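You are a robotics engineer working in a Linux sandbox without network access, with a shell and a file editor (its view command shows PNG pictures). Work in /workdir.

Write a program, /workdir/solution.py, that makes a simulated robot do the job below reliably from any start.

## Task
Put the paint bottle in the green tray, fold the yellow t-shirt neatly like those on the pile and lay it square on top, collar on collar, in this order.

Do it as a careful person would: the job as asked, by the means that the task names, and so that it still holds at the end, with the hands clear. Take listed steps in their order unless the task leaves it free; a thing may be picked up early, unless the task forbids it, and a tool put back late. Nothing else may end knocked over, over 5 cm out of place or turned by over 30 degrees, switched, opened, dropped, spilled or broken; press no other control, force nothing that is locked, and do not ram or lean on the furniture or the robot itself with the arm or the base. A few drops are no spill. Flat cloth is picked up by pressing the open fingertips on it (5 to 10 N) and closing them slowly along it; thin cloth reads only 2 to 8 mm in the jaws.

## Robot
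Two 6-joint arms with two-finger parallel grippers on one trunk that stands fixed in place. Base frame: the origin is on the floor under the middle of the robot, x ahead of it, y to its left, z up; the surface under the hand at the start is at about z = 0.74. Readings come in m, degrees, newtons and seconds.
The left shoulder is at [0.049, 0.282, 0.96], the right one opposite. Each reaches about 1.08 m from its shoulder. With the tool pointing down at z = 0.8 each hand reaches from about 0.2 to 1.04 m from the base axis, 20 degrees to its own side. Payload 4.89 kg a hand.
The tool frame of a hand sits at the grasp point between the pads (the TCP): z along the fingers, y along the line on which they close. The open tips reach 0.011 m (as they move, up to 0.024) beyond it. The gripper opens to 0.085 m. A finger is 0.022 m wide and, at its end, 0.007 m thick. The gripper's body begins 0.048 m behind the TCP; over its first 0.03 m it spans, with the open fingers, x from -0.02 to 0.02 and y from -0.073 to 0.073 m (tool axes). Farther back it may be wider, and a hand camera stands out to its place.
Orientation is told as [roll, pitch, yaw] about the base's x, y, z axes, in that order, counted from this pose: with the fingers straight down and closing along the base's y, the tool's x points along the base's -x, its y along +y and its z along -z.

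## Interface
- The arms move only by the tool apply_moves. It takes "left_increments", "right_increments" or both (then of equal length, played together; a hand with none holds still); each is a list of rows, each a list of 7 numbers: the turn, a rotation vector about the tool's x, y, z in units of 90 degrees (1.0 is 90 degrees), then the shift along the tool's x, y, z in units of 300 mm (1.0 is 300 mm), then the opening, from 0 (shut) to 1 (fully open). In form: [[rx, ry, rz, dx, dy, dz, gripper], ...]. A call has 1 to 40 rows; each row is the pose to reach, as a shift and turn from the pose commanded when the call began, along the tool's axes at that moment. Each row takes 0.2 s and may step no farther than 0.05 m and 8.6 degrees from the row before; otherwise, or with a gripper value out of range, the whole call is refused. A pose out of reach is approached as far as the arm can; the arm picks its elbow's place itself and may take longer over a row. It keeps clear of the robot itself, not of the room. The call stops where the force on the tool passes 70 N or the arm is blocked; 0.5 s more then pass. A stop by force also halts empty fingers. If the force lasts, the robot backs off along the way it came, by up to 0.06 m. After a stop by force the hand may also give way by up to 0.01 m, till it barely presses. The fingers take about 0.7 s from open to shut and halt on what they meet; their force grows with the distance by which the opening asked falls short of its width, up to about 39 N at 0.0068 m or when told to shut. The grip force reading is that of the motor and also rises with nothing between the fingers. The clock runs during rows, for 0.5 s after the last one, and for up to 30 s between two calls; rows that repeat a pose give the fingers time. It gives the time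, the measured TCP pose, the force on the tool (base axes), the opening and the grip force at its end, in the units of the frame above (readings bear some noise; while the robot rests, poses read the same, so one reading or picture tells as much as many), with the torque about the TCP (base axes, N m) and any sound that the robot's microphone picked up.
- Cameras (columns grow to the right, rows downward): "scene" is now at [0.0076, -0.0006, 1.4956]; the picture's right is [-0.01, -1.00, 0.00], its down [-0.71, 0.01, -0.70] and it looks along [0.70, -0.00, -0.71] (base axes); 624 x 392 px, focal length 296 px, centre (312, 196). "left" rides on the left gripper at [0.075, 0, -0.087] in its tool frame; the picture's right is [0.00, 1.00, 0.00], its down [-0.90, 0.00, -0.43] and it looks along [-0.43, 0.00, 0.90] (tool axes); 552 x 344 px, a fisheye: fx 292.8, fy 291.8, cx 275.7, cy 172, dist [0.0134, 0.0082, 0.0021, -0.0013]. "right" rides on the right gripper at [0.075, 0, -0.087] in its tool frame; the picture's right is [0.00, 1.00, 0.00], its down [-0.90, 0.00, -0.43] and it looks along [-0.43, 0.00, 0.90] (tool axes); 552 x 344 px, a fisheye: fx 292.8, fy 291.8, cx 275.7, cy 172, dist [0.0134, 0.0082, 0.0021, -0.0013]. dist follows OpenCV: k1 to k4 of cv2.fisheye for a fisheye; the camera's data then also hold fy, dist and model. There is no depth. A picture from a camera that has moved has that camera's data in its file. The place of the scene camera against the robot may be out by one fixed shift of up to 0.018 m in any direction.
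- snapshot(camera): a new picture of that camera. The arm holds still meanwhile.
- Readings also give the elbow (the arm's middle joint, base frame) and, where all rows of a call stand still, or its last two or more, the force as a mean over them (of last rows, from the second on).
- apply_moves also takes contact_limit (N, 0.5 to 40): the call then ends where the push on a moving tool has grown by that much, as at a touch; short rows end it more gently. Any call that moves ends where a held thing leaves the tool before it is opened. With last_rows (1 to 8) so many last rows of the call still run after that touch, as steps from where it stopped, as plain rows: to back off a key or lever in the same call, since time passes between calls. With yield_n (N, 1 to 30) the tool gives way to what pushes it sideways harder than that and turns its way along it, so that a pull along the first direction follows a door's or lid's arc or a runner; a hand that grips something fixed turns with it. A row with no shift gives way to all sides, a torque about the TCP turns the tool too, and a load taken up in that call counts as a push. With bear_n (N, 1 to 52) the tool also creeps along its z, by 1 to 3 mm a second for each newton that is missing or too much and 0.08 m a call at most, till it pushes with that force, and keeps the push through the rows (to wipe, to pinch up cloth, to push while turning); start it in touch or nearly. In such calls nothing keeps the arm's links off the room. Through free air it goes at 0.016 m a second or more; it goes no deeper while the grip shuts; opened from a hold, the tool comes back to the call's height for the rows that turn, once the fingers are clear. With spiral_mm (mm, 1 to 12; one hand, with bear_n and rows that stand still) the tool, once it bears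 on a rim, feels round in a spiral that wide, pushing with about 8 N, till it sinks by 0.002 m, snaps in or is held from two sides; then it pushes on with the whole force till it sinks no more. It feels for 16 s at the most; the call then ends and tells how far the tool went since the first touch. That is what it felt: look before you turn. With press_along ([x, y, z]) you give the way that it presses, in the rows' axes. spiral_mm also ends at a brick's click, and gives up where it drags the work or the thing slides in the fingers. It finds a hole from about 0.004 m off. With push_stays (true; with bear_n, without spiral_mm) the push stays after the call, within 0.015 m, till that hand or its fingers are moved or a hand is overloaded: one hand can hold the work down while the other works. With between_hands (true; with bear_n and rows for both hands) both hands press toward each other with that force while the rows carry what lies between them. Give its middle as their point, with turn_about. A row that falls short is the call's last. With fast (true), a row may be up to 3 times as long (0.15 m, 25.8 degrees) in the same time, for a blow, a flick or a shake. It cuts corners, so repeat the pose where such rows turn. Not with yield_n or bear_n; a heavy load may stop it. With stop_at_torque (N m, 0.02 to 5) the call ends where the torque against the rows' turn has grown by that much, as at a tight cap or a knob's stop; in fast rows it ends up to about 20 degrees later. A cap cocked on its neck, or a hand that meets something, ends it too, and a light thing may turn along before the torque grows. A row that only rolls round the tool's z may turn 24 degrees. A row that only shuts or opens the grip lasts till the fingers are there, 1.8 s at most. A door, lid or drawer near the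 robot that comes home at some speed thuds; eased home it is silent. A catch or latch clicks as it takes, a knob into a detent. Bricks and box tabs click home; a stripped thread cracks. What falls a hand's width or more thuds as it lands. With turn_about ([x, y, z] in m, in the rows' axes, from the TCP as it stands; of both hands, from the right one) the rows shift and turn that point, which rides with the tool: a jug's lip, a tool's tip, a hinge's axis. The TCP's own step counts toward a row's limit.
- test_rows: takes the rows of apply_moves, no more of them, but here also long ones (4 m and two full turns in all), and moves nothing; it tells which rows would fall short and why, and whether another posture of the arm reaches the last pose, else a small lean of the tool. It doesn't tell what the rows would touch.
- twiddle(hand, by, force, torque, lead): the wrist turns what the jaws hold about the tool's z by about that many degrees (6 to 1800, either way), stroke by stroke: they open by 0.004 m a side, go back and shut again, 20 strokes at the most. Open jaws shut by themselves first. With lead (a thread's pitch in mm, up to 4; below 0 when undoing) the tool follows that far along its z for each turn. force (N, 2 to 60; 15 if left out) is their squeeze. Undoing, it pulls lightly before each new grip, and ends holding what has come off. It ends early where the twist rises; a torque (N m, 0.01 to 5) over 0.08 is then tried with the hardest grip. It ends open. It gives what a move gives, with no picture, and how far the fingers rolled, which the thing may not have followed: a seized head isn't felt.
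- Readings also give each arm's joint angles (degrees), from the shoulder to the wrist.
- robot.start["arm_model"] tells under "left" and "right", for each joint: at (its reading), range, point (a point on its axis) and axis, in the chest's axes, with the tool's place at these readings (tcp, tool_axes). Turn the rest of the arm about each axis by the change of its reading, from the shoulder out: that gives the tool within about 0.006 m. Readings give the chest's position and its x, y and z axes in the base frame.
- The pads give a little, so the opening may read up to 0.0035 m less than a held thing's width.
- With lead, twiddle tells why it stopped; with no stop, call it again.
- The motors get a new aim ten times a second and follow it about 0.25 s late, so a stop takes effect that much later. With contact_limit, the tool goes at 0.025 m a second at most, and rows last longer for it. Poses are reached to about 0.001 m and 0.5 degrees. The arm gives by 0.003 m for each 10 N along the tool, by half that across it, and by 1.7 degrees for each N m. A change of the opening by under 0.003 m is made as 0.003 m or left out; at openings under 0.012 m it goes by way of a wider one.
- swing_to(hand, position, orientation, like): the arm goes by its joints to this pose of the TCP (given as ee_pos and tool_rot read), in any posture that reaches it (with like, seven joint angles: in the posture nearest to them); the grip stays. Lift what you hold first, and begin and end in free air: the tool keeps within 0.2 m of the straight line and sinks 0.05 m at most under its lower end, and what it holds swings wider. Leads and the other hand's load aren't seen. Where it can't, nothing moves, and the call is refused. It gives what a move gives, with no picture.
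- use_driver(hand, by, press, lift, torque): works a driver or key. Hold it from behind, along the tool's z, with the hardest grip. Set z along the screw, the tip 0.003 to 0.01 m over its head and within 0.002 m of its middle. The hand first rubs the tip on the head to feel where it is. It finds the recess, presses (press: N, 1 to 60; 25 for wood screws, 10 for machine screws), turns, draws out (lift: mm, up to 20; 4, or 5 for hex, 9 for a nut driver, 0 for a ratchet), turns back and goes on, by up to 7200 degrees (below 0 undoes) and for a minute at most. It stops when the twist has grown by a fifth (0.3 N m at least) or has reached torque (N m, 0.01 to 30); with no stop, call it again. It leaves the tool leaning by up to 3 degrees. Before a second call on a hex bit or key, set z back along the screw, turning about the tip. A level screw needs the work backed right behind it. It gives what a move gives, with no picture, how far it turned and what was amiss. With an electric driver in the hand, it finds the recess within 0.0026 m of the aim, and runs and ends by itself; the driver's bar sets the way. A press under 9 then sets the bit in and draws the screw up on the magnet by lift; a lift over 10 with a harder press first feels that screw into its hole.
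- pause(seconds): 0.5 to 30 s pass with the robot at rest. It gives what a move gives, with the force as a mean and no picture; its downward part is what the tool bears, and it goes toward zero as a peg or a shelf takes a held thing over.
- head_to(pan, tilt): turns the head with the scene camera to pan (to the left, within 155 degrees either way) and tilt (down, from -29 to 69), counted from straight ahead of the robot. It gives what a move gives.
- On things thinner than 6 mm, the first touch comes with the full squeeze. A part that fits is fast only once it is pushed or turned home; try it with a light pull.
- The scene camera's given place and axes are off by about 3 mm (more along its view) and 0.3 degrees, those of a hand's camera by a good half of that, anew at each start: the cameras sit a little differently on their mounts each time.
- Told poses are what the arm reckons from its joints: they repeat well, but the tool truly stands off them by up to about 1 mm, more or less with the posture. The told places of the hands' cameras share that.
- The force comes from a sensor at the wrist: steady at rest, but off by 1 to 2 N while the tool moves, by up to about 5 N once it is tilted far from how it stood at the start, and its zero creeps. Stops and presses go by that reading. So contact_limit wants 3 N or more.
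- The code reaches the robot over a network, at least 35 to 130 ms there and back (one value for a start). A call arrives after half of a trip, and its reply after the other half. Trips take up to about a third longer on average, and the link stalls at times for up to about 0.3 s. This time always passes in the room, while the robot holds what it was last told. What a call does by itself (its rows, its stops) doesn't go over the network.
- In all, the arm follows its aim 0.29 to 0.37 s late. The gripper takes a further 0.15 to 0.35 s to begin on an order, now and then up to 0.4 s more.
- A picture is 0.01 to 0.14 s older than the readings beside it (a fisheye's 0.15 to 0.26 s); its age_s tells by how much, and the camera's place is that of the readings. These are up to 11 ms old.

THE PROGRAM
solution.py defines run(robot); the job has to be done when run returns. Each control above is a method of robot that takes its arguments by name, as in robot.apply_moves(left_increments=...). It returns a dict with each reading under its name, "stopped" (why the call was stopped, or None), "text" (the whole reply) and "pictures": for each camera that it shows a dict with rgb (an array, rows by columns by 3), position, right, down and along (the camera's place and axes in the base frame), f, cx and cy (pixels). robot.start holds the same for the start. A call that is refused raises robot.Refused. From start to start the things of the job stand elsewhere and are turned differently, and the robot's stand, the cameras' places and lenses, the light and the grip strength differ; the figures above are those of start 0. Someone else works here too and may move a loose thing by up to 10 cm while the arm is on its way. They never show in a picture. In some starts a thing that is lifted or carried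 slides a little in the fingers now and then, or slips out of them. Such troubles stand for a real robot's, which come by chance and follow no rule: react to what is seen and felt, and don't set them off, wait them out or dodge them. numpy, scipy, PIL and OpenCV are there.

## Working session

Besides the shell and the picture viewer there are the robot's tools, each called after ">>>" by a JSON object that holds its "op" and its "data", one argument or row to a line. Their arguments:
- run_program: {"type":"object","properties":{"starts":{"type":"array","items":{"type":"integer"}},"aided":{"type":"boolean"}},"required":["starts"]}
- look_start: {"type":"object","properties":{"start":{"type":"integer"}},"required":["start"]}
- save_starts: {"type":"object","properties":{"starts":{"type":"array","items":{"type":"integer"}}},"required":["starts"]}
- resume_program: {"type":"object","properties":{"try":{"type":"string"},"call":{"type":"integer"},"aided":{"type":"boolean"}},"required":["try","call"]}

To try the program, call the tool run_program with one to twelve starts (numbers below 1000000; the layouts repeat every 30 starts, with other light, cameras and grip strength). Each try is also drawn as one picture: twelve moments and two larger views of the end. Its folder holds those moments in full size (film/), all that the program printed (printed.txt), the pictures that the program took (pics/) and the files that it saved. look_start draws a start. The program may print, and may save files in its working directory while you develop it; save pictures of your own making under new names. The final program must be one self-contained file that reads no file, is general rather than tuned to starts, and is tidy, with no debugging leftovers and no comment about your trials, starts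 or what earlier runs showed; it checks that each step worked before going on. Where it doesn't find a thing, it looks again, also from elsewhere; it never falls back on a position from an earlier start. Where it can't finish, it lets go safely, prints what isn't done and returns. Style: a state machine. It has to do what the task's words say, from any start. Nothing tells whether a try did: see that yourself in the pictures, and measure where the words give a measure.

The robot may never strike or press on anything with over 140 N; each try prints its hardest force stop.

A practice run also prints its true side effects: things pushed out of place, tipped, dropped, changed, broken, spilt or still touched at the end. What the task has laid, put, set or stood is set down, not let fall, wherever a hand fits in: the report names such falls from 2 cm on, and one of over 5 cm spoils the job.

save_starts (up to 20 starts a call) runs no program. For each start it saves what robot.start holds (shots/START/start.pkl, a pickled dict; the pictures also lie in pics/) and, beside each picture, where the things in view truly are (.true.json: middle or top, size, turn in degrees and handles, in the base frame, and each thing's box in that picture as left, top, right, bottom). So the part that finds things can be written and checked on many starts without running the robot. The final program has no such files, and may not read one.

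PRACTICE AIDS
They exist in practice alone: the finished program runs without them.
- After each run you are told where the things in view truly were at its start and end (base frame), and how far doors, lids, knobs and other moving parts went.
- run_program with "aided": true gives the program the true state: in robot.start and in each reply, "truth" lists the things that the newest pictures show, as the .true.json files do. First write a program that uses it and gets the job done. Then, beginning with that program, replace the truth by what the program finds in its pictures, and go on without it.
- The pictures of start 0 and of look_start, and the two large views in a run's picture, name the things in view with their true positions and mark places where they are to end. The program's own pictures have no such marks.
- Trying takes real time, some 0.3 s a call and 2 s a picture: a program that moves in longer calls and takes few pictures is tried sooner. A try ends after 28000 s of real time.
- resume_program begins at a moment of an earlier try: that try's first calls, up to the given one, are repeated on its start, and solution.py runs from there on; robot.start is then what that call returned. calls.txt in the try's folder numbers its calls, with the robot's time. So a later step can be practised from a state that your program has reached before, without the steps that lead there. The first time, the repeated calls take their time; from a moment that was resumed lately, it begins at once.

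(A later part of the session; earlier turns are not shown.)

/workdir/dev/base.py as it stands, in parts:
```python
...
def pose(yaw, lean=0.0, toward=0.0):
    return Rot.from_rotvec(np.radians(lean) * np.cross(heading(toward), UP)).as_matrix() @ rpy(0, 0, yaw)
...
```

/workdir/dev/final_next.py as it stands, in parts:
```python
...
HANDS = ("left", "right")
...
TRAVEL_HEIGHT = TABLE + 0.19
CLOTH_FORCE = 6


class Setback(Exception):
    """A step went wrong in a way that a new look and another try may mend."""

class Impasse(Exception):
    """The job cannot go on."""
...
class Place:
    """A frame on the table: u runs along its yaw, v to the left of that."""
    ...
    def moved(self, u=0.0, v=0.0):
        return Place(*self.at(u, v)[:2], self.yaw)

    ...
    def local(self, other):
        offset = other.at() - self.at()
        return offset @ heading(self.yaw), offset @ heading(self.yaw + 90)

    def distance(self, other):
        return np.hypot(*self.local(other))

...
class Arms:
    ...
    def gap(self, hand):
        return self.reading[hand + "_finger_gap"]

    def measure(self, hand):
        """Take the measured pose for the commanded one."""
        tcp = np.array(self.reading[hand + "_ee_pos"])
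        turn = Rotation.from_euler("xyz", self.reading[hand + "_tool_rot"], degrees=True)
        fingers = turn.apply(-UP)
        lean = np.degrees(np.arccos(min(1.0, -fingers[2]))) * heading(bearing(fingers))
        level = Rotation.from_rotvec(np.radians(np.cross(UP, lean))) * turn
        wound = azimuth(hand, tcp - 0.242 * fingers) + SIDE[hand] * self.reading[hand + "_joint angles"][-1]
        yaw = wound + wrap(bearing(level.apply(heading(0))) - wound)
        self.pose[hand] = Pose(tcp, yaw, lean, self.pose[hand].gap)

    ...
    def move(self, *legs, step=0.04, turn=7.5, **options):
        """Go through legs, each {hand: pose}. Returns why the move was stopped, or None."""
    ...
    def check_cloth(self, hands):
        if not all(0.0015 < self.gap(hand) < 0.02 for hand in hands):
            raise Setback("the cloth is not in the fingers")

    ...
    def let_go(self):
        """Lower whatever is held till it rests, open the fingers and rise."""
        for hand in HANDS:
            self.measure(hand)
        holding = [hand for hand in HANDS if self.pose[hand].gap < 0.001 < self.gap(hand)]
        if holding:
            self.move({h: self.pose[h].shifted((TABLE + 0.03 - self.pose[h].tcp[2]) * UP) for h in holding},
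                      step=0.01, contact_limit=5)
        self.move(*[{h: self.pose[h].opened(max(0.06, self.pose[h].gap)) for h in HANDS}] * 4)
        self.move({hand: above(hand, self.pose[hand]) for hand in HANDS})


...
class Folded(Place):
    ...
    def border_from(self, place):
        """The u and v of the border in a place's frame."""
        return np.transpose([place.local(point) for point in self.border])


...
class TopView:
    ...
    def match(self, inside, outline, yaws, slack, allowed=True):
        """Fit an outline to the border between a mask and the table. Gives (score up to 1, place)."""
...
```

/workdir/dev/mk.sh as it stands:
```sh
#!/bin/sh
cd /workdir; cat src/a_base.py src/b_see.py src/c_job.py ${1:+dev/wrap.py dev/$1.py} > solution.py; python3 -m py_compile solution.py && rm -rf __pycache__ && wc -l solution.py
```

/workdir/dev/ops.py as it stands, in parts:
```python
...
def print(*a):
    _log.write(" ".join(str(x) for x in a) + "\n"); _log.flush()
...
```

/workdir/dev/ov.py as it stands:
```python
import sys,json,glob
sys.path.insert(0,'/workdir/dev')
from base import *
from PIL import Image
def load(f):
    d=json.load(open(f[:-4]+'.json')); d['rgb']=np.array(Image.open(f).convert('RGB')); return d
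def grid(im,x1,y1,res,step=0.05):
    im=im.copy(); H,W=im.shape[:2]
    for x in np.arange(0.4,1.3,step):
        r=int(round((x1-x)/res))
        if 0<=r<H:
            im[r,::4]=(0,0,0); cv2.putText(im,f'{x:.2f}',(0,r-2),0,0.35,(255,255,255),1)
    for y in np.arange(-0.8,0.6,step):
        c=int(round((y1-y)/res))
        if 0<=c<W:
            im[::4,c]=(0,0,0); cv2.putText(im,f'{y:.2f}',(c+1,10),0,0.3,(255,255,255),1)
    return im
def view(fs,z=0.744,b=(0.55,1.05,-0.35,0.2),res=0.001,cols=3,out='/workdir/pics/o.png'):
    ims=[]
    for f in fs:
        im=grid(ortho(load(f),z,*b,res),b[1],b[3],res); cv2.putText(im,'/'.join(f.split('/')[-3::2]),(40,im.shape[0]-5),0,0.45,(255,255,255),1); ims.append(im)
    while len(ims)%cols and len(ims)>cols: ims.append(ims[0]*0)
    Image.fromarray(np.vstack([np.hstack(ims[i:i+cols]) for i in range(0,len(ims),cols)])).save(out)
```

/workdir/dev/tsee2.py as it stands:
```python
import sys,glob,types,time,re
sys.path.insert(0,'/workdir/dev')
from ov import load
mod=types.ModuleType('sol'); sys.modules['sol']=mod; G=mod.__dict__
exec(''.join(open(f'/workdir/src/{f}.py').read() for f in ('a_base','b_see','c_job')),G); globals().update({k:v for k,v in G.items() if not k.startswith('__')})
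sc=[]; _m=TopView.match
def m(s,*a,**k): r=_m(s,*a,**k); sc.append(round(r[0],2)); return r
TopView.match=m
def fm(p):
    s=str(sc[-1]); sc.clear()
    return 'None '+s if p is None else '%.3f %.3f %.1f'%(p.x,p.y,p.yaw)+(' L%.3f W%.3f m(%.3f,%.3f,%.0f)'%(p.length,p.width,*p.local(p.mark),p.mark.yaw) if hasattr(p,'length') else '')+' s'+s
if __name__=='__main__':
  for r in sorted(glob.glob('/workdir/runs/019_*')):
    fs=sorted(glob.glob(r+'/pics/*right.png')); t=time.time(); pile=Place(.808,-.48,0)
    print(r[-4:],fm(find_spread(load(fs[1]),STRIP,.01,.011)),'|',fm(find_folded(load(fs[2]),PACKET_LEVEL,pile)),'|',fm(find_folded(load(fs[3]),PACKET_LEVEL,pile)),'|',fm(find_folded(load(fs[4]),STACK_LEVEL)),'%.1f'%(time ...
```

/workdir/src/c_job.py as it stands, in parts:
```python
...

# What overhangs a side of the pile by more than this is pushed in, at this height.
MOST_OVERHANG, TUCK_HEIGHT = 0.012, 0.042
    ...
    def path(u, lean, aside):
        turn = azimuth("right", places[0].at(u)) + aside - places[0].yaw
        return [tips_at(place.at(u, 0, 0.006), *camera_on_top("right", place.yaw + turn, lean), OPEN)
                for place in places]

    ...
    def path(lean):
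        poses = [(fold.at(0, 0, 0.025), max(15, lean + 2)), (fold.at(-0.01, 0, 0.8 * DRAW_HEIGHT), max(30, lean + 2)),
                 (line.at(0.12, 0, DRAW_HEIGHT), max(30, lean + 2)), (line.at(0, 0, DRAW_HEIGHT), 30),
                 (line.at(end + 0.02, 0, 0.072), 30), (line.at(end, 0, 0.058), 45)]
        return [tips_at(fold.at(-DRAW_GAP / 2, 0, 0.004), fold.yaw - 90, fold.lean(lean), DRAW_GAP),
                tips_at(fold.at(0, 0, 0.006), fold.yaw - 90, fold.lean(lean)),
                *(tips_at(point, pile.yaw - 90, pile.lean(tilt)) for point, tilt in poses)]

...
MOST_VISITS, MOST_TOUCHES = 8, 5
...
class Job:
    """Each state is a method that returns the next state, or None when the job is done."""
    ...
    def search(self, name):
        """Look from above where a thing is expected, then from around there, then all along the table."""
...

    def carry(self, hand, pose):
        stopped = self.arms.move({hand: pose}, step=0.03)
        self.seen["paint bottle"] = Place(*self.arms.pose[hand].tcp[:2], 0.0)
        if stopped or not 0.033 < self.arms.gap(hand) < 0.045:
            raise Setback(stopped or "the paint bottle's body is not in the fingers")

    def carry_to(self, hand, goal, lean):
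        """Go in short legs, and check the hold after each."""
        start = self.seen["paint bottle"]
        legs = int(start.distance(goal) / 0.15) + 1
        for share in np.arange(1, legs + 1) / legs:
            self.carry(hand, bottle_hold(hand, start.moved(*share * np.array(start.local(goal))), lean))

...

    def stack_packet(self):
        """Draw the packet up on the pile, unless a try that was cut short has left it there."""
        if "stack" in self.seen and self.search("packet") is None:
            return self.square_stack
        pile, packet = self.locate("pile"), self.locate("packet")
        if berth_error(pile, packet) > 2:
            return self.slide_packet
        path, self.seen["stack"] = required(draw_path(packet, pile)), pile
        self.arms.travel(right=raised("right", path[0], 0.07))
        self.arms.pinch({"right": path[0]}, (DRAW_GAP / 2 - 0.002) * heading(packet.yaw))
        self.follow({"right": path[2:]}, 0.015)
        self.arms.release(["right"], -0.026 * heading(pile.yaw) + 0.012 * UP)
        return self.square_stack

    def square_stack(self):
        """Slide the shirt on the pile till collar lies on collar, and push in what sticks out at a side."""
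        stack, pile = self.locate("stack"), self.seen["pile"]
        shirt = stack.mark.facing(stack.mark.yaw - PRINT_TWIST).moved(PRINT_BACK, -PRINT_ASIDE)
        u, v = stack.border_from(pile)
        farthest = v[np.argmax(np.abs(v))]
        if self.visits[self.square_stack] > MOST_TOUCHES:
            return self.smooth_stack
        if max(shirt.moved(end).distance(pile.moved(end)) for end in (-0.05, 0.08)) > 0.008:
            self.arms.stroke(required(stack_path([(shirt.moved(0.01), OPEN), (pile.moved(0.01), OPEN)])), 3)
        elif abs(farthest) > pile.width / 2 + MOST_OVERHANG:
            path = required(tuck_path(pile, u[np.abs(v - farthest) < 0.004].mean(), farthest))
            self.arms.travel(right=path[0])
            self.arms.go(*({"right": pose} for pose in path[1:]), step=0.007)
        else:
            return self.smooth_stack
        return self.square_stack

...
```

```bash
cd /workdir; cat > dev/tmp.py <<'E'
import sys,re,glob
sys.path.insert(0,'/workdir/dev')
from tsee2 import *
for r in sorted(glob.glob('/workdir/runs/032_*')):
    L=open(r+'/log.txt').read().splitlines(); pile=None; on=False; out=[]
    for l in L:
        if 'stack_packet' in l and 'mv' in l: on=True
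        m=re.match(r'SEE \S+ \(\d+ s\) (\d+) (.+?) (?:None|x=(\S+) y=(\S+) yaw=(\S+)(?: length=(\S+) width=(\S+) mark=x=(\S+) y=(\S+))?)',l)
        if not m: continue
        if not m[3]:
            out.append(m[2]+' None'); continue
        p=Place(*map(float,m.groups()[2:5]))
        if m[2]=='pile' and not on: pile=p
        if on and m[6]:
            u,v=pile.local(p); mu,mv=pile.local(Place(float(m[8]),float(m[9]),0))
            out.append(f"{m[2][:2]}({u*1e3:.0f},{v*1e3:.0f} L{float(m[6])*1e3:.0f} W{float(m[7])*1e3:.0f} m{mu*1e3:.0f})")
    print(r[-4:],L[0].split('slip')[1],' '.join(out))
E
python3 dev/tmp.py
```

```text
3120  0 pa(226,10 L184 W170 m204) pi(-0,-1 L172 W160 m-29) pa(225,10 L186 W169 m203) st(1,-1 L194 W178 m-26) st(3,-2 L191 W179 m-24)
3121  1 pa(198,8 L183 W160 m174) pi(0,1 L172 W160 m-28) pa(198,8 L183 W160 m176) pa(198,8 L183 W160 m176) pa(222,5 L182 W157 m200) pa(222,5 L181 W157 m200) pi(-0,-0 L171 W160 m-28) pa(222,5 L183 W158 m200) st(-2,5 L190 W166 m-29) st(-0,3 L189 W166 m-27) st(0,3 L187 W165 m-29)
3122  2 pa(123,6 L228 W177 m129) pi(24,-1 L222 W165 m-28) pa(123,7 L228 W178 m129) pa(122,7 L227 W178 m129) pa(268,-2 L181 W163 m250) pa(269,-1 L181 W163 m249) pi(0,0 L171 W160 m-28) pa(268,-1 L182 W163 m248) pa(268,-2 L182 W163 m249) pa(226,-1 L184 W164 m206) pa(226,-1 L184 W163 m207) pi(-1,-1 L172 W160 m-29) pa(226,-1 L184 W163 m206) st(-1,-3 L190 W176 m-27) st(-1,-1 L188 W175 m-26) st(1,-3 L188 W175 m-26)
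3123  2.5 pa(75,6 L230 W179 m95) pi(27,0 L227 W170 m-28) pa(77,5 L228 W179 m103) pa(77,6 L229 W179 m101) pa(272,7 L172 W163 m259) pa(272,6 L172 W163 m260) pi(-52,-16 L160 W149 m-77) pa(272,6 L172 W164 m260) pa(272,6 L173 W164 m259) pa(181,-43 L179 W167 m161)
3124  3 packet None st(19,-2 L202 W165 m46) st(-43,-0 L202 W166 m-21) st(-45,0 L200 W166 m-22)
3125  4 packet None st(13,4 L194 W165 m-2) st(-3,3 L191 W169 m-24) st(-2,4 L188 W167 m-25)
3126  0 paint bottle None
3127  1 pa(192,8 L184 W163 m169) pi(0,-0 L172 W160 m-28) pa(193,8 L181 W164 m170) pa(193,8 L181 W164 m170) pa(223,2 L183 W162 m200) pa(223,1 L183 W162 m201) pi(-0,0 L171 W160 m-29) pa(223,1 L183 W162 m201) st(1,3 L190 W171 m-27) st(3,2 L189 W170 m-26) st(2,0 L188 W168 m-27) st(2,-0 L186 W168 m-27)
3128  2 pa(127,5 L230 W169 m135) pi(27,-0 L225 W164 m-28) pa(127,4 L229 W169 m135) pa(127,5 L229 W169 m135) pa(268,-1 L182 W168 m253) pa(268,-0 L183 W168 m252) pi(1,0 L174 W161 m-28) pa(269,-0 L183 W167 m252) pa(268,-0 L183 W167 m252) pa(228,2 L185 W165 m210) pa(228,2 L186 W166 m210) pi(-0,1 L174 W161 m-29) pa(228,1 L186 W166 m209) st(-3,-2 L194 W171 m-27) st(-3,-1 L194 W165 m-27) st(-1,-3 L191 W169 m-26)
3129  2.5 pa(78,3 L231 W168 m100) pi(30,0 L230 W157 m-27) pa(79,2 L229 W167 m107) pa(79,3 L229 W167 m105) pa(276,4 L182 W159 m264) pa(259,3 L185 W158 m245) pa(259,2 L185 W158 m244) pi(-50,-26 L170 W163 m-78) pa(259,2 L186 W158 m244) pa(259,2 L185 W157 m244) pa(175,-38 L185 W157 m160) pa(176,-38 L185 W158 m160) pi(-50,-26 L170 W163 m-78) pa(175,-38 L185 W158 m160) st(-57,-27 L191 W172 m-73) st(-55,-26 L187 W172 m-75)
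3130  3 packet None st(20,1 L208 W157 m41) st(-39,-1 L204 W158 m-23) st(-40,-2 L204 W159 m-23)
3131  4 packet None st(15,8 L205 W171 m-7) st(2,-1 L193 W172 m-23) st(2,0 L196 W172 m-23)
```

```bash
cd /workdir; python3 - <<'E'
p='src/a_base.py'; s=open(p).read()
s=s.replace('''CLOTH_FORCE = 6
''','''CLOTH_FORCE = 6

# The openings that shut fingers read on cloth, and on the paint bottle's body.
CLOTH_GAPS, BODY_GAPS = (0.0015, 0.02), (0.035, 0.045)
''')
s=s.replace('''    def measure(self, hand):
''','''    def holds(self, hand, gaps):
        return self.pose[hand].gap < 0.001 and gaps[0] < self.gap(hand) < gaps[1]

    def measure(self, hand):
''')
s=s.replace('''        if not all(0.0015 < self.gap(hand) < 0.02 for hand in hands):''','''        if not all(self.holds(hand, CLOTH_GAPS) for hand in hands):''')
s=s.replace('''        """Lower whatever is held till it rests, open the fingers and rise."""
''','''        """Lower what is held till it rests, open the fingers and rise.

        A bottle that has slid down to its cap already stands, and a push from above would tip it.
        """
''')
s=s.replace('''        holding = [hand for hand in HANDS if self.pose[hand].gap < 0.001 < self.gap(hand)]''','''        holding = [hand for hand in HANDS if self.holds(hand, CLOTH_GAPS) or self.holds(hand, BODY_GAPS)]''')
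open(p,'w').write(s)
p='src/c_job.py'; s=open(p).read()
s=s.replace('''    def carry(self, hand, pose):
        stopped = self.arms.move({hand: pose}, step=0.03)
''','''    def carry(self, hand, pose, step=0.03):
        stopped = self.arms.move({hand: pose}, step=step)
''')
s=s.replace("if stopped or not 0.033 < self.arms.gap(hand) < 0.045:","if stopped or not self.arms.holds(hand, BODY_GAPS):")
s=s.replace('''        """Go in short legs, and check the hold after each."""''','''        """Go slowly and in short legs, and check the hold after each."""''')
s=s.replace("start.moved(*share * np.array(start.local(goal))), lean))","start.moved(*share * np.array(start.local(goal))), lean), 0.015)")
s=s.replace('''    def stack_packet(self):
        """Draw the packet up on the pile, unless a try that was cut short has left it there."""
        if "stack" in self.seen and self.search("packet") is None:
''','''    def packet_on_pile(self):
        packet = self.search("packet")
        return packet is None or packet.distance(self.seen["pile"]) < 0.115

    def stack_packet(self):
        """Draw the packet up on the pile, unless a try that was cut short has left it there."""
        if "stack" in self.seen and self.packet_on_pile():
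''')
s=s.replace('''        u, v = stack.border_from(pile)
        farthest = v[np.argmax(np.abs(v))]
        if self.visits[self.square_stack] > MOST_TOUCHES:
            return self.smooth_stack
        if max(shirt.moved(end).distance(pile.moved(end)) for end in (-0.05, 0.08)) > 0.008:
''','''        offset = max(shirt.moved(end).distance(pile.moved(end)) for end in (-0.05, 0.08))
        u, v = stack.border_from(pile)
        farthest = v[np.argmax(np.abs(v))]
        if offset > LONGEST_NUDGE:
            raise Impasse("the t-shirt lies only partly on the pile")
        if self.visits[self.square_stack] > MOST_TOUCHES:
            return self.smooth_stack
        if offset > 0.008:
''')
s=s.replace('''# What overhangs a side''','''# A longer nudge of the shirt than this would drag the pile along.
LONGEST_NUDGE = 0.05

# What overhangs a side''')
open(p,'w').write(s)
E
cat > dev/v33.py <<'E'


def variant(n):
    Job.fold_sides = lambda s: None
E
sh dev/mk.sh; diff dev/final_next.py solution.py; sed -n '/def pinch/,/def check_cloth/p' solution.py; grep -h "set_down stopped" runs/032_*/log.txt runs/024_*/log.txt | grep -o "| [lr] \[[^]]*\]" | awk '{print $NF}' | sort | tr '\n' ' '
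```

```text
960 solution.py
30a31,33
> # The openings that shut fingers read on cloth, and on the paint bottle's body.
> CLOTH_GAPS, BODY_GAPS = (0.0015, 0.02), (0.035, 0.045)
> 
187a191,193
>     def holds(self, hand, gaps):
>         return self.pose[hand].gap < 0.001 and gaps[0] < self.gap(hand) < gaps[1]
> 
289c295
<         if not all(0.0015 < self.gap(hand) < 0.02 for hand in hands):
---
>         if not all(self.holds(hand, CLOTH_GAPS) for hand in hands):
301c307,310
<         """Lower whatever is held till it rests, open the fingers and rise."""
---
>         """Lower what is held till it rests, open the fingers and rise.
> 
>         A bottle that has slid down to its cap already stands, and a push from above would tip it.
>         """
304c313
<         holding = [hand for hand in HANDS if self.pose[hand].gap < 0.001 < self.gap(hand)]
---
>         holding = [hand for hand in HANDS if self.holds(hand, CLOTH_GAPS) or self.holds(hand, BODY_GAPS)]
549a559,561
> # A longer nudge of the shirt than this would drag the pile along.
> LONGEST_NUDGE = 0.05
> 
783,784c795,796
<     def carry(self, hand, pose):
<         stopped = self.arms.move({hand: pose}, step=0.03)
---
>     def carry(self, hand, pose, step=0.03):
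>         stopped = self.arms.move({hand: pose}, step=step)
786c798
<         if stopped or not 0.033 < self.arms.gap(hand) < 0.045:
---
>         if stopped or not self.arms.holds(hand, BODY_GAPS):
790c802
<         """Go in short legs, and check the hold after each."""
---
>         """Go slowly and in short legs, and check the hold after each."""
794c806
<             self.carry(hand, bottle_hold(hand, start.moved(*share * np.array(start.local(goal))), lean))
---
>             self.carry(hand, bottle_hold(hand, start.moved(*share * np.array(start.local(goal))), lean), 0.015)
872a885,888
>     def packet_on_pile(self):
>         packet = self.search("packet")
>         return packet is None or packet.distance(self.seen["pile"]) < 0.115
> 
875c891
<         if "stack" in self.seen and self.search("packet") is None:
---
>         if "stack" in self.seen and self.packet_on_pile():
890a907
>         offset = max(shirt.moved(end).distance(pile.moved(end)) for end in (-0.05, 0.08))
892a910,911
>         if offset > LONGEST_NUDGE:
>             raise Impasse("the t-shirt lies only partly on the pile")
895c914
<         if max(shirt.moved(end).distance(pile.moved(end)) for end in (-0.05, 0.08)) > 0.008:
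---
>         if offset > 0.008:
    def pinch(self, poses, drift=0 * UP):
        """Press the open fingertips on cloth and close them along it, their middle going by drift."""
        self.press(poses)
        for _ in range(2):
            start = {h: self.pose[h].opened(min(poses[h].gap, self.gap(h))) for h in poses}
            rows = int(max(pose.gap for pose in start.values()) / 0.006) + 1
            shares = np.minimum(1.0, np.arange(1, rows + 3) / rows)
            legs = [{h: pose.closed_by(share).shifted(share * drift + 0.0002 * k * pose.axes[:, 1])
                     for h, pose in start.items()} for k, share in enumerate(shares)]
            if not self.move(*legs, bear_n=CLOTH_FORCE):
                break
            drift = 0 * UP
        self.check_cloth(poses)

    def check_cloth(self, hands):
0.7906] 0.7915] 0.7919] 0.7922] 0.7935] 0.7936] 0.7937] 0.7938] 0.7939] 0.7944] 0.7944] 0.7945] 0.7946] 0.7947] 0.7949] 0.7957] 0.7961] 0.7965] 0.7973] 0.7976] 0.8026] 
```

```bash
cd /workdir; sh dev/mk.sh v33
```

```text
1012 solution.py
```

>>> {"op": "run_program", "data": {
  "starts": [3005,3075,3011,3126,3129,1504,2686,3132,3133,3134,3135,3136],
  "aided": true
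}}

```text
start 3005: the program ran to its end; ended at 71 s after 30 calls; force stops 0; side effects: none; picture: runs/033_start3005/film.png
truly, at the start (base frame, m): paint bottle middle [0.809, -0.27, 0.79], turned -75.0 degrees; green tray inside top [0.81, 0.201, 0.744], turned -117.0 degrees; yellow t-shirt middle [0.899, -0.075, 0.742], its own corners (two of the hem, then the upper outer ends) [[0.716, 0.06, 0.742], [0.717, -0.209, 0.745], [0.986, -0.284, 0.743], [0.986, 0.134, 0.743]], the middle of its top edge [1.06, -0.075, 0.742], 100% lying open; green tray middle [0.81, 0.201, 0.75], turned -117.0 degrees; folded yellow t-shirt middle [0.822, -0.492, 0.77], turned -89.0 degrees; folded yellow t-shirt middle [0.818, -0.489, 0.75], turned -91.0 degrees
truly, at the end (base frame, m): paint bottle middle [0.806, 0.203, 0.794], turned -45.0 degrees; green tray inside top [0.81, 0.201, 0.744], turned -117.0 degrees; yellow t-shirt middle [0.899, -0.075, 0.742], its own corners (two of the hem, then the upper outer ends) [[0.716, 0.06, 0.742], [0.717, -0.209, 0.745], [0.986, -0.284, 0.743], [0.986, 0.134, 0.743]], the middle of its top edge [1.06, -0.075, 0.742], 100% lying open; green tray middle [0.81, 0.201, 0.75], turned -117.0 degrees; folded yellow t-shirt middle [0.822, -0.492, 0.77], turned -89.0 degrees; folded yellow t-shirt middle [0.818, -0.489, 0.75], turned -91.0 degrees
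Not done: fold the t-shirt; lay the t-shirt square on the pile

start 3075: the program ran to its end; ended at 73 s after 32 calls; force stops 0; side effects: none; picture: runs/033_start3075/film.png
truly, at the start (base frame, m): paint bottle middle [0.689, -0.304, 0.79], turned -73.0 degrees; green tray inside top [0.672, 0.115, 0.744], turned -91.0 degrees; yellow t-shirt middle [0.799, -0.125, 0.742], its own corners (two of the hem, then the upper outer ends) [[0.616, 0.01, 0.742], [0.617, -0.259, 0.745], [0.886, -0.334, 0.743], [0.886, 0.084, 0.743]], the middle of its top edge [0.96, -0.125, 0.742], 100% lying open; green tray middle [0.672, 0.115, 0.75], turned -91.0 degrees; folded yellow t-shirt middle [0.75, -0.482, 0.77], turned -120.0 degrees; folded yellow t-shirt middle [0.748, -0.477, 0.75], turned -123.0 degrees
truly, at the end (base frame, m): paint bottle middle [0.673, 0.119, 0.794], turned -40.0 degrees; green tray inside top [0.672, 0.115, 0.744], turned -91.0 degrees; yellow t-shirt middle [0.799, -0.125, 0.742], its own corners (two of the hem, then the upper outer ends) [[0.616, 0.01, 0.742], [0.617, -0.259, 0.745], [0.886, -0.334, 0.743], [0.886, 0.084, 0.743]], the middle of its top edge [0.96, -0.125, 0.742], 100% lying open; green tray middle [0.672, 0.115, 0.75], turned -91.0 degrees; folded yellow t-shirt middle [0.75, -0.482, 0.77], turned -120.0 degrees; folded yellow t-shirt middle [0.748, -0.477, 0.75], turned -123.0 degrees
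Not done: fold the t-shirt; lay the t-shirt square on the pile

start 3011: the program ran to its end; ended at 75 s after 33 calls; force stops 0; side effects: none; picture: runs/033_start3011/film.png
truly, at the start (base frame, m): paint bottle middle [0.7, -0.205, 0.79], turned -59.0 degrees; green tray inside top [0.706, 0.276, 0.744], turned -70.0 degrees; yellow t-shirt middle [0.799, 0.025, 0.742], its own corners (two of the hem, then the upper outer ends) [[0.617, 0.16, 0.742], [0.616, -0.11, 0.745], [0.886, -0.185, 0.743], [0.887, 0.234, 0.743]], the middle of its top edge [0.96, 0.025, 0.742], 100% lying open; green tray middle [0.706, 0.276, 0.75], turned -70.0 degrees; folded yellow t-shirt middle [0.737, -0.387, 0.77], turned -92.0 degrees; folded yellow t-shirt middle [0.733, -0.387, 0.75], turned -94.0 degrees
truly, at the end (base frame, m): paint bottle middle [0.708, 0.278, 0.794], turned -26.0 degrees; green tray inside top [0.706, 0.276, 0.744], turned -70.0 degrees; yellow t-shirt middle [0.799, 0.025, 0.742], its own corners (two of the hem, then the upper outer ends) [[0.617, 0.16, 0.742], [0.616, -0.11, 0.745], [0.886, -0.185, 0.743], [0.887, 0.234, 0.743]], the middle of its top edge [0.96, 0.025, 0.742], 100% lying open; green tray middle [0.706, 0.276, 0.75], turned -70.0 degrees; folded yellow t-shirt middle [0.737, -0.387, 0.77], turned -92.0 degrees; folded yellow t-shirt middle [0.733, -0.387, 0.75], turned -94.0 degrees; long wall middle [0.633, -0.83, 0.762], turned 90.0 degrees; long wall middle [0.685, -0.83, 0.762], turned -90.0 degrees
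Not done: fold the t-shirt; lay the t-shirt square on the pile

start 3126: the program ran to its end; ended at 68 s after 29 calls; force stops 0; side effects: none; picture: runs/033_start3126/film.png
truly, at the start (base frame, m): paint bottle middle [0.686, -0.191, 0.79], turned -74.0 degrees; green tray inside top [0.751, 0.177, 0.744], turned -91.0 degrees; yellow t-shirt middle [0.849, -0.025, 0.742], its own corners (two of the hem, then the upper outer ends) [[0.667, 0.109, 0.742], [0.666, -0.16, 0.745], [0.936, -0.235, 0.743], [0.937, 0.184, 0.743]], the middle of its top edge [1.01, -0.025, 0.742], 100% lying open; folded yellow t-shirt middle [0.815, -0.416, 0.77], turned -100.0 degrees; folded yellow t-shirt middle [0.812, -0.42, 0.75], turned -102.0 degrees; green tray middle [0.751, 0.177, 0.75], turned -91.0 degrees
truly, at the end (base frame, m): paint bottle middle [0.751, 0.181, 0.794], turned -50.0 degrees; green tray inside top [0.751, 0.177, 0.744], turned -91.0 degrees; yellow t-shirt middle [0.849, -0.025, 0.742], its own corners (two of the hem, then the upper outer ends) [[0.667, 0.109, 0.742], [0.666, -0.16, 0.745], [0.936, -0.235, 0.743], [0.937, 0.184, 0.743]], the middle of its top edge [1.01, -0.025, 0.742], 100% lying open; green tray middle [0.751, 0.177, 0.75], turned -91.0 degrees; folded yellow t-shirt middle [0.815, -0.416, 0.77], turned -100.0 degrees; folded yellow t-shirt middle [0.812, -0.42, 0.75], turned -102.0 degrees
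Not done: fold the t-shirt; lay the t-shirt square on the pile

start 3129: the program ran to its end; ended at 69 s after 29 calls; force stops 0; side effects: none; picture: runs/033_start3129/film.png
truly, at the start (base frame, m): paint bottle middle [0.742, -0.162, 0.79], turned -79.0 degrees; green tray inside top [0.726, 0.25, 0.744], turned -88.0 degrees; yellow t-shirt middle [0.849, 0.025, 0.742], its own corners (two of the hem, then the upper outer ends) [[0.667, 0.159, 0.742], [0.666, -0.11, 0.745], [0.936, -0.185, 0.743], [0.937, 0.234, 0.743]], the middle of its top edge [1.01, 0.025, 0.742], 100% lying open; green tray middle [0.726, 0.25, 0.75], turned -88.0 degrees
truly, at the end (base frame, m): paint bottle middle [0.726, 0.25, 0.794], turned -48.0 degrees; green tray inside top [0.726, 0.25, 0.744], turned -88.0 degrees; yellow t-shirt middle [0.849, 0.025, 0.742], its own corners (two of the hem, then the upper outer ends) [[0.667, 0.159, 0.742], [0.666, -0.11, 0.745], [0.936, -0.185, 0.743], [0.937, 0.234, 0.743]], the middle of its top edge [1.01, 0.025, 0.742], 100% lying open; green tray middle [0.726, 0.25, 0.75], turned -88.0 degrees; folded yellow t-shirt middle [0.814, -0.375, 0.77], turned -100.0 degrees; folded yellow t-shirt middle [0.811, -0.379, 0.75], turned -103.0 degrees; long wall middle [0.683, -0.83, 0.762], turned 90.0 degrees; long wall middle [0.735, -0.83, 0.762], turned -90.0 degrees
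Not done: fold the t-shirt; lay the t-shirt square on the pile

start 1504: the program ran to its end; ended at 71 s after 30 calls; force stops 0; side effects: none; picture: runs/033_start1504/film.png
truly, at the start (base frame, m): paint bottle middle [0.827, -0.309, 0.79], turned -105.0 degrees; green tray inside top [0.765, 0.2, 0.744], turned -85.0 degrees; yellow t-shirt middle [0.849, -0.075, 0.742], its own corners (two of the hem, then the upper outer ends) [[0.666, 0.059, 0.742], [0.666, -0.21, 0.745], [0.936, -0.285, 0.743], [0.937, 0.134, 0.743]], the middle of its top edge [1.01, -0.075, 0.742], 100% lying open; folded yellow t-shirt middle [0.808, -0.48, 0.77], turned -92.0 degrees; folded yellow t-shirt middle [0.804, -0.48, 0.75], turned -95.0 degrees; green tray middle [0.765, 0.2, 0.75], turned -85.0 degrees
truly, at the end (base frame, m): paint bottle middle [0.767, 0.2, 0.794], turned -70.0 degrees; green tray inside top [0.765, 0.2, 0.744], turned -85.0 degrees; yellow t-shirt middle [0.849, -0.075, 0.742], its own corners (two of the hem, then the upper outer ends) [[0.666, 0.059, 0.742], [0.666, -0.21, 0.745], [0.936, -0.285, 0.743], [0.937, 0.134, 0.743]], the middle of its top edge [1.01, -0.075, 0.742], 100% lying open; green tray middle [0.765, 0.2, 0.75], turned -85.0 degrees; folded yellow t-shirt middle [0.808, -0.48, 0.77], turned -92.0 degrees; folded yellow t-shirt middle [0.804, -0.48, 0.75], turned -95.0 degrees
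Not done: fold the t-shirt; lay the t-shirt square on the pile

start 2686: the program ran to its end; ended at 80 s after 36 calls; force stops 0; side effects: none; picture: runs/033_start2686/film.png
truly, at the start (base frame, m): paint bottle middle [0.693, -0.184, 0.79], turned -54.0 degrees; green tray inside top [0.878, 0.316, 0.744], turned -89.0 degrees; yellow t-shirt middle [0.849, 0.025, 0.742], its own corners (two of the hem, then the upper outer ends) [[0.667, 0.159, 0.742], [0.666, -0.11, 0.745], [0.936, -0.185, 0.743], [0.937, 0.234, 0.743]], the middle of its top edge [1.01, 0.025, 0.742], 100% lying open; green tray middle [0.878, 0.316, 0.75], turned -89.0 degrees; folded yellow t-shirt middle [0.865, -0.351, 0.77], turned -82.0 degrees; folded yellow t-shirt middle [0.863, -0.344, 0.75], turned -85.0 degrees
truly, at the end (base frame, m): paint bottle middle [0.886, 0.318, 0.794], turned -17.0 degrees; green tray inside top [0.878, 0.316, 0.744], turned -89.0 degrees; yellow t-shirt middle [0.849, 0.025, 0.742], its own corners (two of the hem, then the upper outer ends) [[0.667, 0.159, 0.742], [0.666, -0.11, 0.745], [0.936, -0.185, 0.743], [0.937, 0.234, 0.743]], the middle of its top edge [1.01, 0.025, 0.742], 100% lying open; green tray middle [0.878, 0.316, 0.75], turned -89.0 degrees; folded yellow t-shirt middle [0.865, -0.351, 0.77], turned -82.0 degrees; folded yellow t-shirt middle [0.863, -0.344, 0.75], turned -85.0 degrees; long wall middle [0.683, -0.83, 0.762], turned 90.0 degrees; long wall middle [0.735, -0.83, 0.762], turned -90.0 degrees
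Not done: fold the t-shirt; lay the t-shirt square on the pile

start 3132: the program ran to its end; ended at 74 s after 32 calls; force stops 0; side effects: none; picture: runs/033_start3132/film.png
truly, at the start (base frame, m): paint bottle middle [0.766, -0.253, 0.79], turned -69.0 degrees; green tray inside top [0.707, 0.143, 0.744], turned -82.0 degrees; yellow t-shirt middle [0.799, -0.075, 0.742], its own corners (two of the hem, then the upper outer ends) [[0.616, 0.06, 0.742], [0.617, -0.209, 0.745], [0.886, -0.284, 0.743], [0.886, 0.134, 0.743]], the middle of its top edge [0.96, -0.075, 0.742], 100% lying open; green tray middle [0.707, 0.143, 0.75], turned -82.0 degrees; folded yellow t-shirt middle [0.767, -0.445, 0.77], turned -122.0 degrees; folded yellow t-shirt middle [0.765, -0.44, 0.75], turned -125.0 degrees
truly, at the end (base frame, m): paint bottle middle [0.704, 0.147, 0.794], turned -40.0 degrees; green tray inside top [0.707, 0.143, 0.744], turned -82.0 degrees; yellow t-shirt middle [0.799, -0.075, 0.742], its own corners (two of the hem, then the upper outer ends) [[0.616, 0.06, 0.742], [0.617, -0.209, 0.745], [0.886, -0.284, 0.743], [0.886, 0.134, 0.743]], the middle of its top edge [0.96, -0.075, 0.742], 100% lying open; green tray middle [0.707, 0.143, 0.75], turned -82.0 degrees; folded yellow t-shirt middle [0.767, -0.445, 0.77], turned -122.0 degrees; folded yellow t-shirt middle [0.765, -0.44, 0.75], turned -125.0 degrees
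Not done: fold the t-shirt; lay the t-shirt square on the pile

start 3133: the program ran to its end; ended at 69 s after 29 calls; force stops 0; side effects: none; picture: runs/033_start3133/film.png
truly, at the start (base frame, m): paint bottle middle [0.74, -0.209, 0.79], turned -101.0 degrees; green tray inside top [0.746, 0.192, 0.744], turned -105.0 degrees; yellow t-shirt middle [0.849, -0.025, 0.742], its own corners (two of the hem, then the upper outer ends) [[0.667, 0.109, 0.742], [0.666, -0.16, 0.745], [0.936, -0.235, 0.743], [0.937, 0.184, 0.743]], the middle of its top edge [1.01, -0.025, 0.742], 100% lying open; green tray middle [0.746, 0.192, 0.75], turned -105.0 degrees; folded yellow t-shirt middle [0.89, -0.357, 0.77], turned -71.0 degrees; folded yellow t-shirt middle [0.886, -0.35, 0.75], turned -74.0 degrees
truly, at the end (base frame, m): paint bottle middle [0.747, 0.194, 0.794], turned -75.0 degrees; green tray inside top [0.746, 0.192, 0.744], turned -105.0 degrees; yellow t-shirt middle [0.849, -0.025, 0.742], its own corners (two of the hem, then the upper outer ends) [[0.667, 0.109, 0.742], [0.666, -0.16, 0.745], [0.936, -0.235, 0.743], [0.937, 0.184, 0.743]], the middle of its top edge [1.01, -0.025, 0.742], 100% lying open; green tray middle [0.746, 0.192, 0.75], turned -105.0 degrees; folded yellow t-shirt middle [0.89, -0.357, 0.77], turned -71.0 degrees; folded yellow t-shirt middle [0.886, -0.35, 0.75], turned -74.0 degrees
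Not done: fold the t-shirt; lay the t-shirt square on the pile

start 3134: the program ran to its end; ended at 119 s after 47 calls; force stops 0; side effects: none; picture: runs/033_start3134/film.png
truly, at the start (base frame, m): paint bottle middle [0.738, -0.298, 0.79], turned -83.0 degrees; green tray inside top [0.737, 0.165, 0.744], turned -87.0 degrees; yellow t-shirt middle [0.849, -0.075, 0.742], its own corners (two of the hem, then the upper outer ends) [[0.666, 0.059, 0.742], [0.666, -0.21, 0.745], [0.936, -0.285, 0.743], [0.937, 0.134, 0.743]], the middle of its top edge [1.01, -0.075, 0.742], 100% lying open; green tray middle [0.737, 0.165, 0.75], turned -87.0 degrees; folded yellow t-shirt middle [0.851, -0.471, 0.77], turned -68.0 degrees; folded yellow t-shirt middle [0.846, -0.464, 0.75], turned -71.0 degrees
truly, at the end (base frame, m): paint bottle middle [0.748, 0.178, 0.794], turned 136.0 degrees; green tray inside top [0.737, 0.165, 0.744], turned -87.0 degrees; yellow t-shirt middle [0.849, -0.075, 0.742], its own corners (two of the hem, then the upper outer ends) [[0.666, 0.059, 0.742], [0.666, -0.21, 0.745], [0.936, -0.285, 0.743], [0.937, 0.134, 0.743]], the middle of its top edge [1.01, -0.075, 0.742], 100% lying open; green tray middle [0.737, 0.165, 0.75], turned -87.0 degrees; folded yellow t-shirt middle [0.851, -0.471, 0.77], turned -68.0 degrees; folded yellow t-shirt middle [0.846, -0.464, 0.75], turned -71.0 degrees
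Trying again: stopped in row 2 (right hand): the held thing left the tool; the commanded pose is now the measured one
Not done: fold the t-shirt; lay the t-shirt square on the pile

start 3135: the program ran to its end; ended at 73 s after 32 calls; force stops 0; side effects: none; picture: runs/033_start3135/film.png
truly, at the start (base frame, m): paint bottle middle [0.689, -0.305, 0.79], turned -73.0 degrees; green tray inside top [0.672, 0.115, 0.744], turned -91.0 degrees; yellow t-shirt middle [0.798, -0.125, 0.742], its own corners (two of the hem, then the upper outer ends) [[0.616, 0.01, 0.742], [0.616, -0.26, 0.745], [0.886, -0.335, 0.743], [0.886, 0.084, 0.743]], the middle of its top edge [0.959, -0.125, 0.742], 100% lying open; green tray middle [0.672, 0.115, 0.75], turned -91.0 degrees; folded yellow t-shirt middle [0.75, -0.482, 0.77], turned -120.0 degrees; folded yellow t-shirt middle [0.747, -0.478, 0.75], turned -123.0 degrees
truly, at the end (base frame, m): paint bottle middle [0.674, 0.116, 0.794], turned -39.0 degrees; green tray inside top [0.672, 0.115, 0.744], turned -91.0 degrees; yellow t-shirt middle [0.798, -0.125, 0.742], its own corners (two of the hem, then the upper outer ends) [[0.616, 0.01, 0.742], [0.616, -0.26, 0.745], [0.886, -0.335, 0.743], [0.886, 0.084, 0.743]], the middle of its top edge [0.959, -0.125, 0.742], 100% lying open; green tray middle [0.672, 0.115, 0.75], turned -91.0 degrees; folded yellow t-shirt middle [0.75, -0.482, 0.77], turned -120.0 degrees; folded yellow t-shirt middle [0.747, -0.478, 0.75], turned -123.0 degrees
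Not done: fold the t-shirt; lay the t-shirt square on the pile

start 3136: the program ran to its end; ended at 79 s after 36 calls; force stops 0; side effects: none; picture: runs/033_start3136/film.png
truly, at the start (base frame, m): paint bottle middle [0.693, -0.184, 0.79], turned -54.0 degrees; green tray inside top [0.878, 0.316, 0.744], turned -89.0 degrees; yellow t-shirt middle [0.849, 0.025, 0.742], its own corners (two of the hem, then the upper outer ends) [[0.667, 0.159, 0.742], [0.666, -0.11, 0.745], [0.936, -0.185, 0.743], [0.937, 0.234, 0.743]], the middle of its top edge [1.01, 0.025, 0.742], 100% lying open; green tray middle [0.878, 0.316, 0.75], turned -89.0 degrees
truly, at the end (base frame, m): paint bottle middle [0.881, 0.315, 0.794], turned -19.0 degrees; green tray inside top [0.878, 0.316, 0.744], turned -89.0 degrees; yellow t-shirt middle [0.849, 0.025, 0.742], its own corners (two of the hem, then the upper outer ends) [[0.667, 0.159, 0.742], [0.666, -0.11, 0.745], [0.936, -0.185, 0.743], [0.937, 0.234, 0.743]], the middle of its top edge [1.01, 0.025, 0.742], 100% lying open; green tray middle [0.878, 0.316, 0.75], turned -89.0 degrees; folded yellow t-shirt middle [0.865, -0.351, 0.77], turned -82.0 degrees; folded yellow t-shirt middle [0.863, -0.344, 0.75], turned -85.0 degrees; long wall middle [0.683, -0.83, 0.762], turned 90.0 degrees; long wall middle [0.735, -0.83, 0.762], turned -90.0 degrees
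Not done: fold the t-shirt; lay the t-shirt square on the pile
```

```bash
cd /workdir; cp dev/final_031.py solution.py; sed 's/; the commanded pose[^|]*//; s/| l [^|]*| r/| r/' runs/033_start3134/log.txt | cut -c1-250
```

```text
SEE 18.5 (32 s) 1 tray x=0.7367 y=0.1647 yaw=4.8677 TRUE [{'centre': [0.737, 0.165, 0.75], 'yaw': -87.0, 'tilt': 0, 'size': [0.11, 0.15, 0.02]}] 
SEE 27.7 (48 s) 2 paint bottle x=0.7381 y=-0.298 yaw=0.0 upright=1.0 TRUE [{'centre': [0.738, -0.298, 0.79], 'yaw': -83.0, 'tilt': 0, 'size': [0.038, 0.038, 0.1]}] 
  mv 37.1 move_bottle>grip_bottle None | r [0.7377, -0.2981, 0.7899] [-0.3, 45.0, -166.3] F[0.0, -0.4, -0.6] g0.0704 
  mv 39.5 move_bottle>grip_bottle>carry None | r [0.7382, -0.2981, 0.7899] [0.1, 45.0, -166.0] F[0.3, 0.0, -0.7] g0.0372 
  mv 40.6 move_bottle>carry stopped in row 2 (right hand): the held thing left the tool| r [0.7379, -0.298, 0.8445] [0.2, 45.1, -166.0] F[-0.1, 0.1, -0.7] g0.0264 
  mv 43.0 let_go None | r [0.7383, -0.298, 0.8448] [0.2, 45.2, -166.0] F[-0.1, 0.2, -1.3] g0.0597 
  mv 44.4 let_go None | r [0.7381, -0.298, 0.9304] [0.2, 45.1, -166.0] F[0.1, 0.3, -0.9] g0.06 
SEE 54.0 (99 s) 3 tray x=0.7365 y=0.1647 yaw=4.9729 TRUE [{'centre': [0.737, 0.165, 0.75], 'yaw': -87.0, 'tilt': 0, 'size': [0.11, 0.15, 0.02]}] 
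SEE 66.3 (121 s) 4 paint bottle x=0.6848 y=-0.309 yaw=-170.0 upright=0.0 TRUE [{'centre': [0.686, -0.309, 0.759], 'yaw': -80.0, 'tilt': 90, 'size': [0.038, 0.038, 0.1]}] 
  mv 80.1 move_bottle>grip_bottle None | r [0.6845, -0.3096, 0.7708] [-0.5, -35.0, 10.4] F[-0.4, -0.1, 0.1] g0.0692 
  mv 81.5 move_bottle>grip_bottle>carry None | r [0.6848, -0.3097, 0.7708] [-0.5, -35.0, 10.4] F[-0.2, -0.7, -0.1] g0.0376 
  mv 82.7 move_bottle>carry None | r [0.6849, -0.3096, 0.826] [-0.5, -35.0, 10.4] F[0.2, 0.0, -1.7] g0.0376 
  mv 88.9 move_bottle>carry None | r [0.6851, -0.3093, 0.845] [0.4, 54.9, -166.8] F[0.5, -0.6, -2.5] g0.0376 
  mv 91.3 move_bottle>carry_over_tray>carry_to>carry None | r [0.6969, -0.1969, 0.8438] [0.7, 54.6, -156.8] F[0.4, -0.2, -2.1] g0.0376 
  mv 93.7 move_bottle>carry_over_tray>carry_to>carry None | r [0.709, -0.0864, 0.8441] [0.5, 54.8, -148.0] F[0.5, -0.1, -2.4] g0.0376 
  mv 96.1 move_bottle>carry_over_tray>carry_to>carry None | r [0.7219, 0.0255, 0.8431] [0.4, 55.1, -140.5] F[0.8, -0.1, -2.8] g0.0376 
  mv 100.5 move_bottle>carry_over_tray>carry_to>carry None | r [0.7413, 0.1694, 0.8443] [-0.1, 54.6, -132.9] F[0.5, -1.0, -3.1] g0.0376 
  mv 104.1 move_bottle>set_down stopped in row 15 (right hand): the force on the tool changed by as much as was asked| r [0.7414, 0.1694, 0.7969] [-0.1, 54.7, -132.8] F[0.9, 0.5, -0.4] g0.0376 
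  mv 106.7 move_bottle>set_down None | r [0.7025, 0.1272, 0.8384] [-0.1, 54.9, -132.9] F[-0.3, -0.3, -1.4] g0.0707 
SEE 115.8 (211 s) 5 tray x=0.7385 y=0.1644 yaw=4.5784 TRUE [{'centre': [0.737, 0.165, 0.75], 'yaw': -87.0, 'tilt': 0, 'size': [0.11, 0.15, 0.02]}] 
SEE 119.0 (216 s) 6 paint bottle x=0.7494 y=0.179 yaw=0.0 upright=1.0 TRUE [{'centre': [0.748, 0.178, 0.794], 'yaw': 136.0, 'tilt': 0, 'size': [0.038, 0.038, 0.1]}] 
END real 215.76157093048096
```

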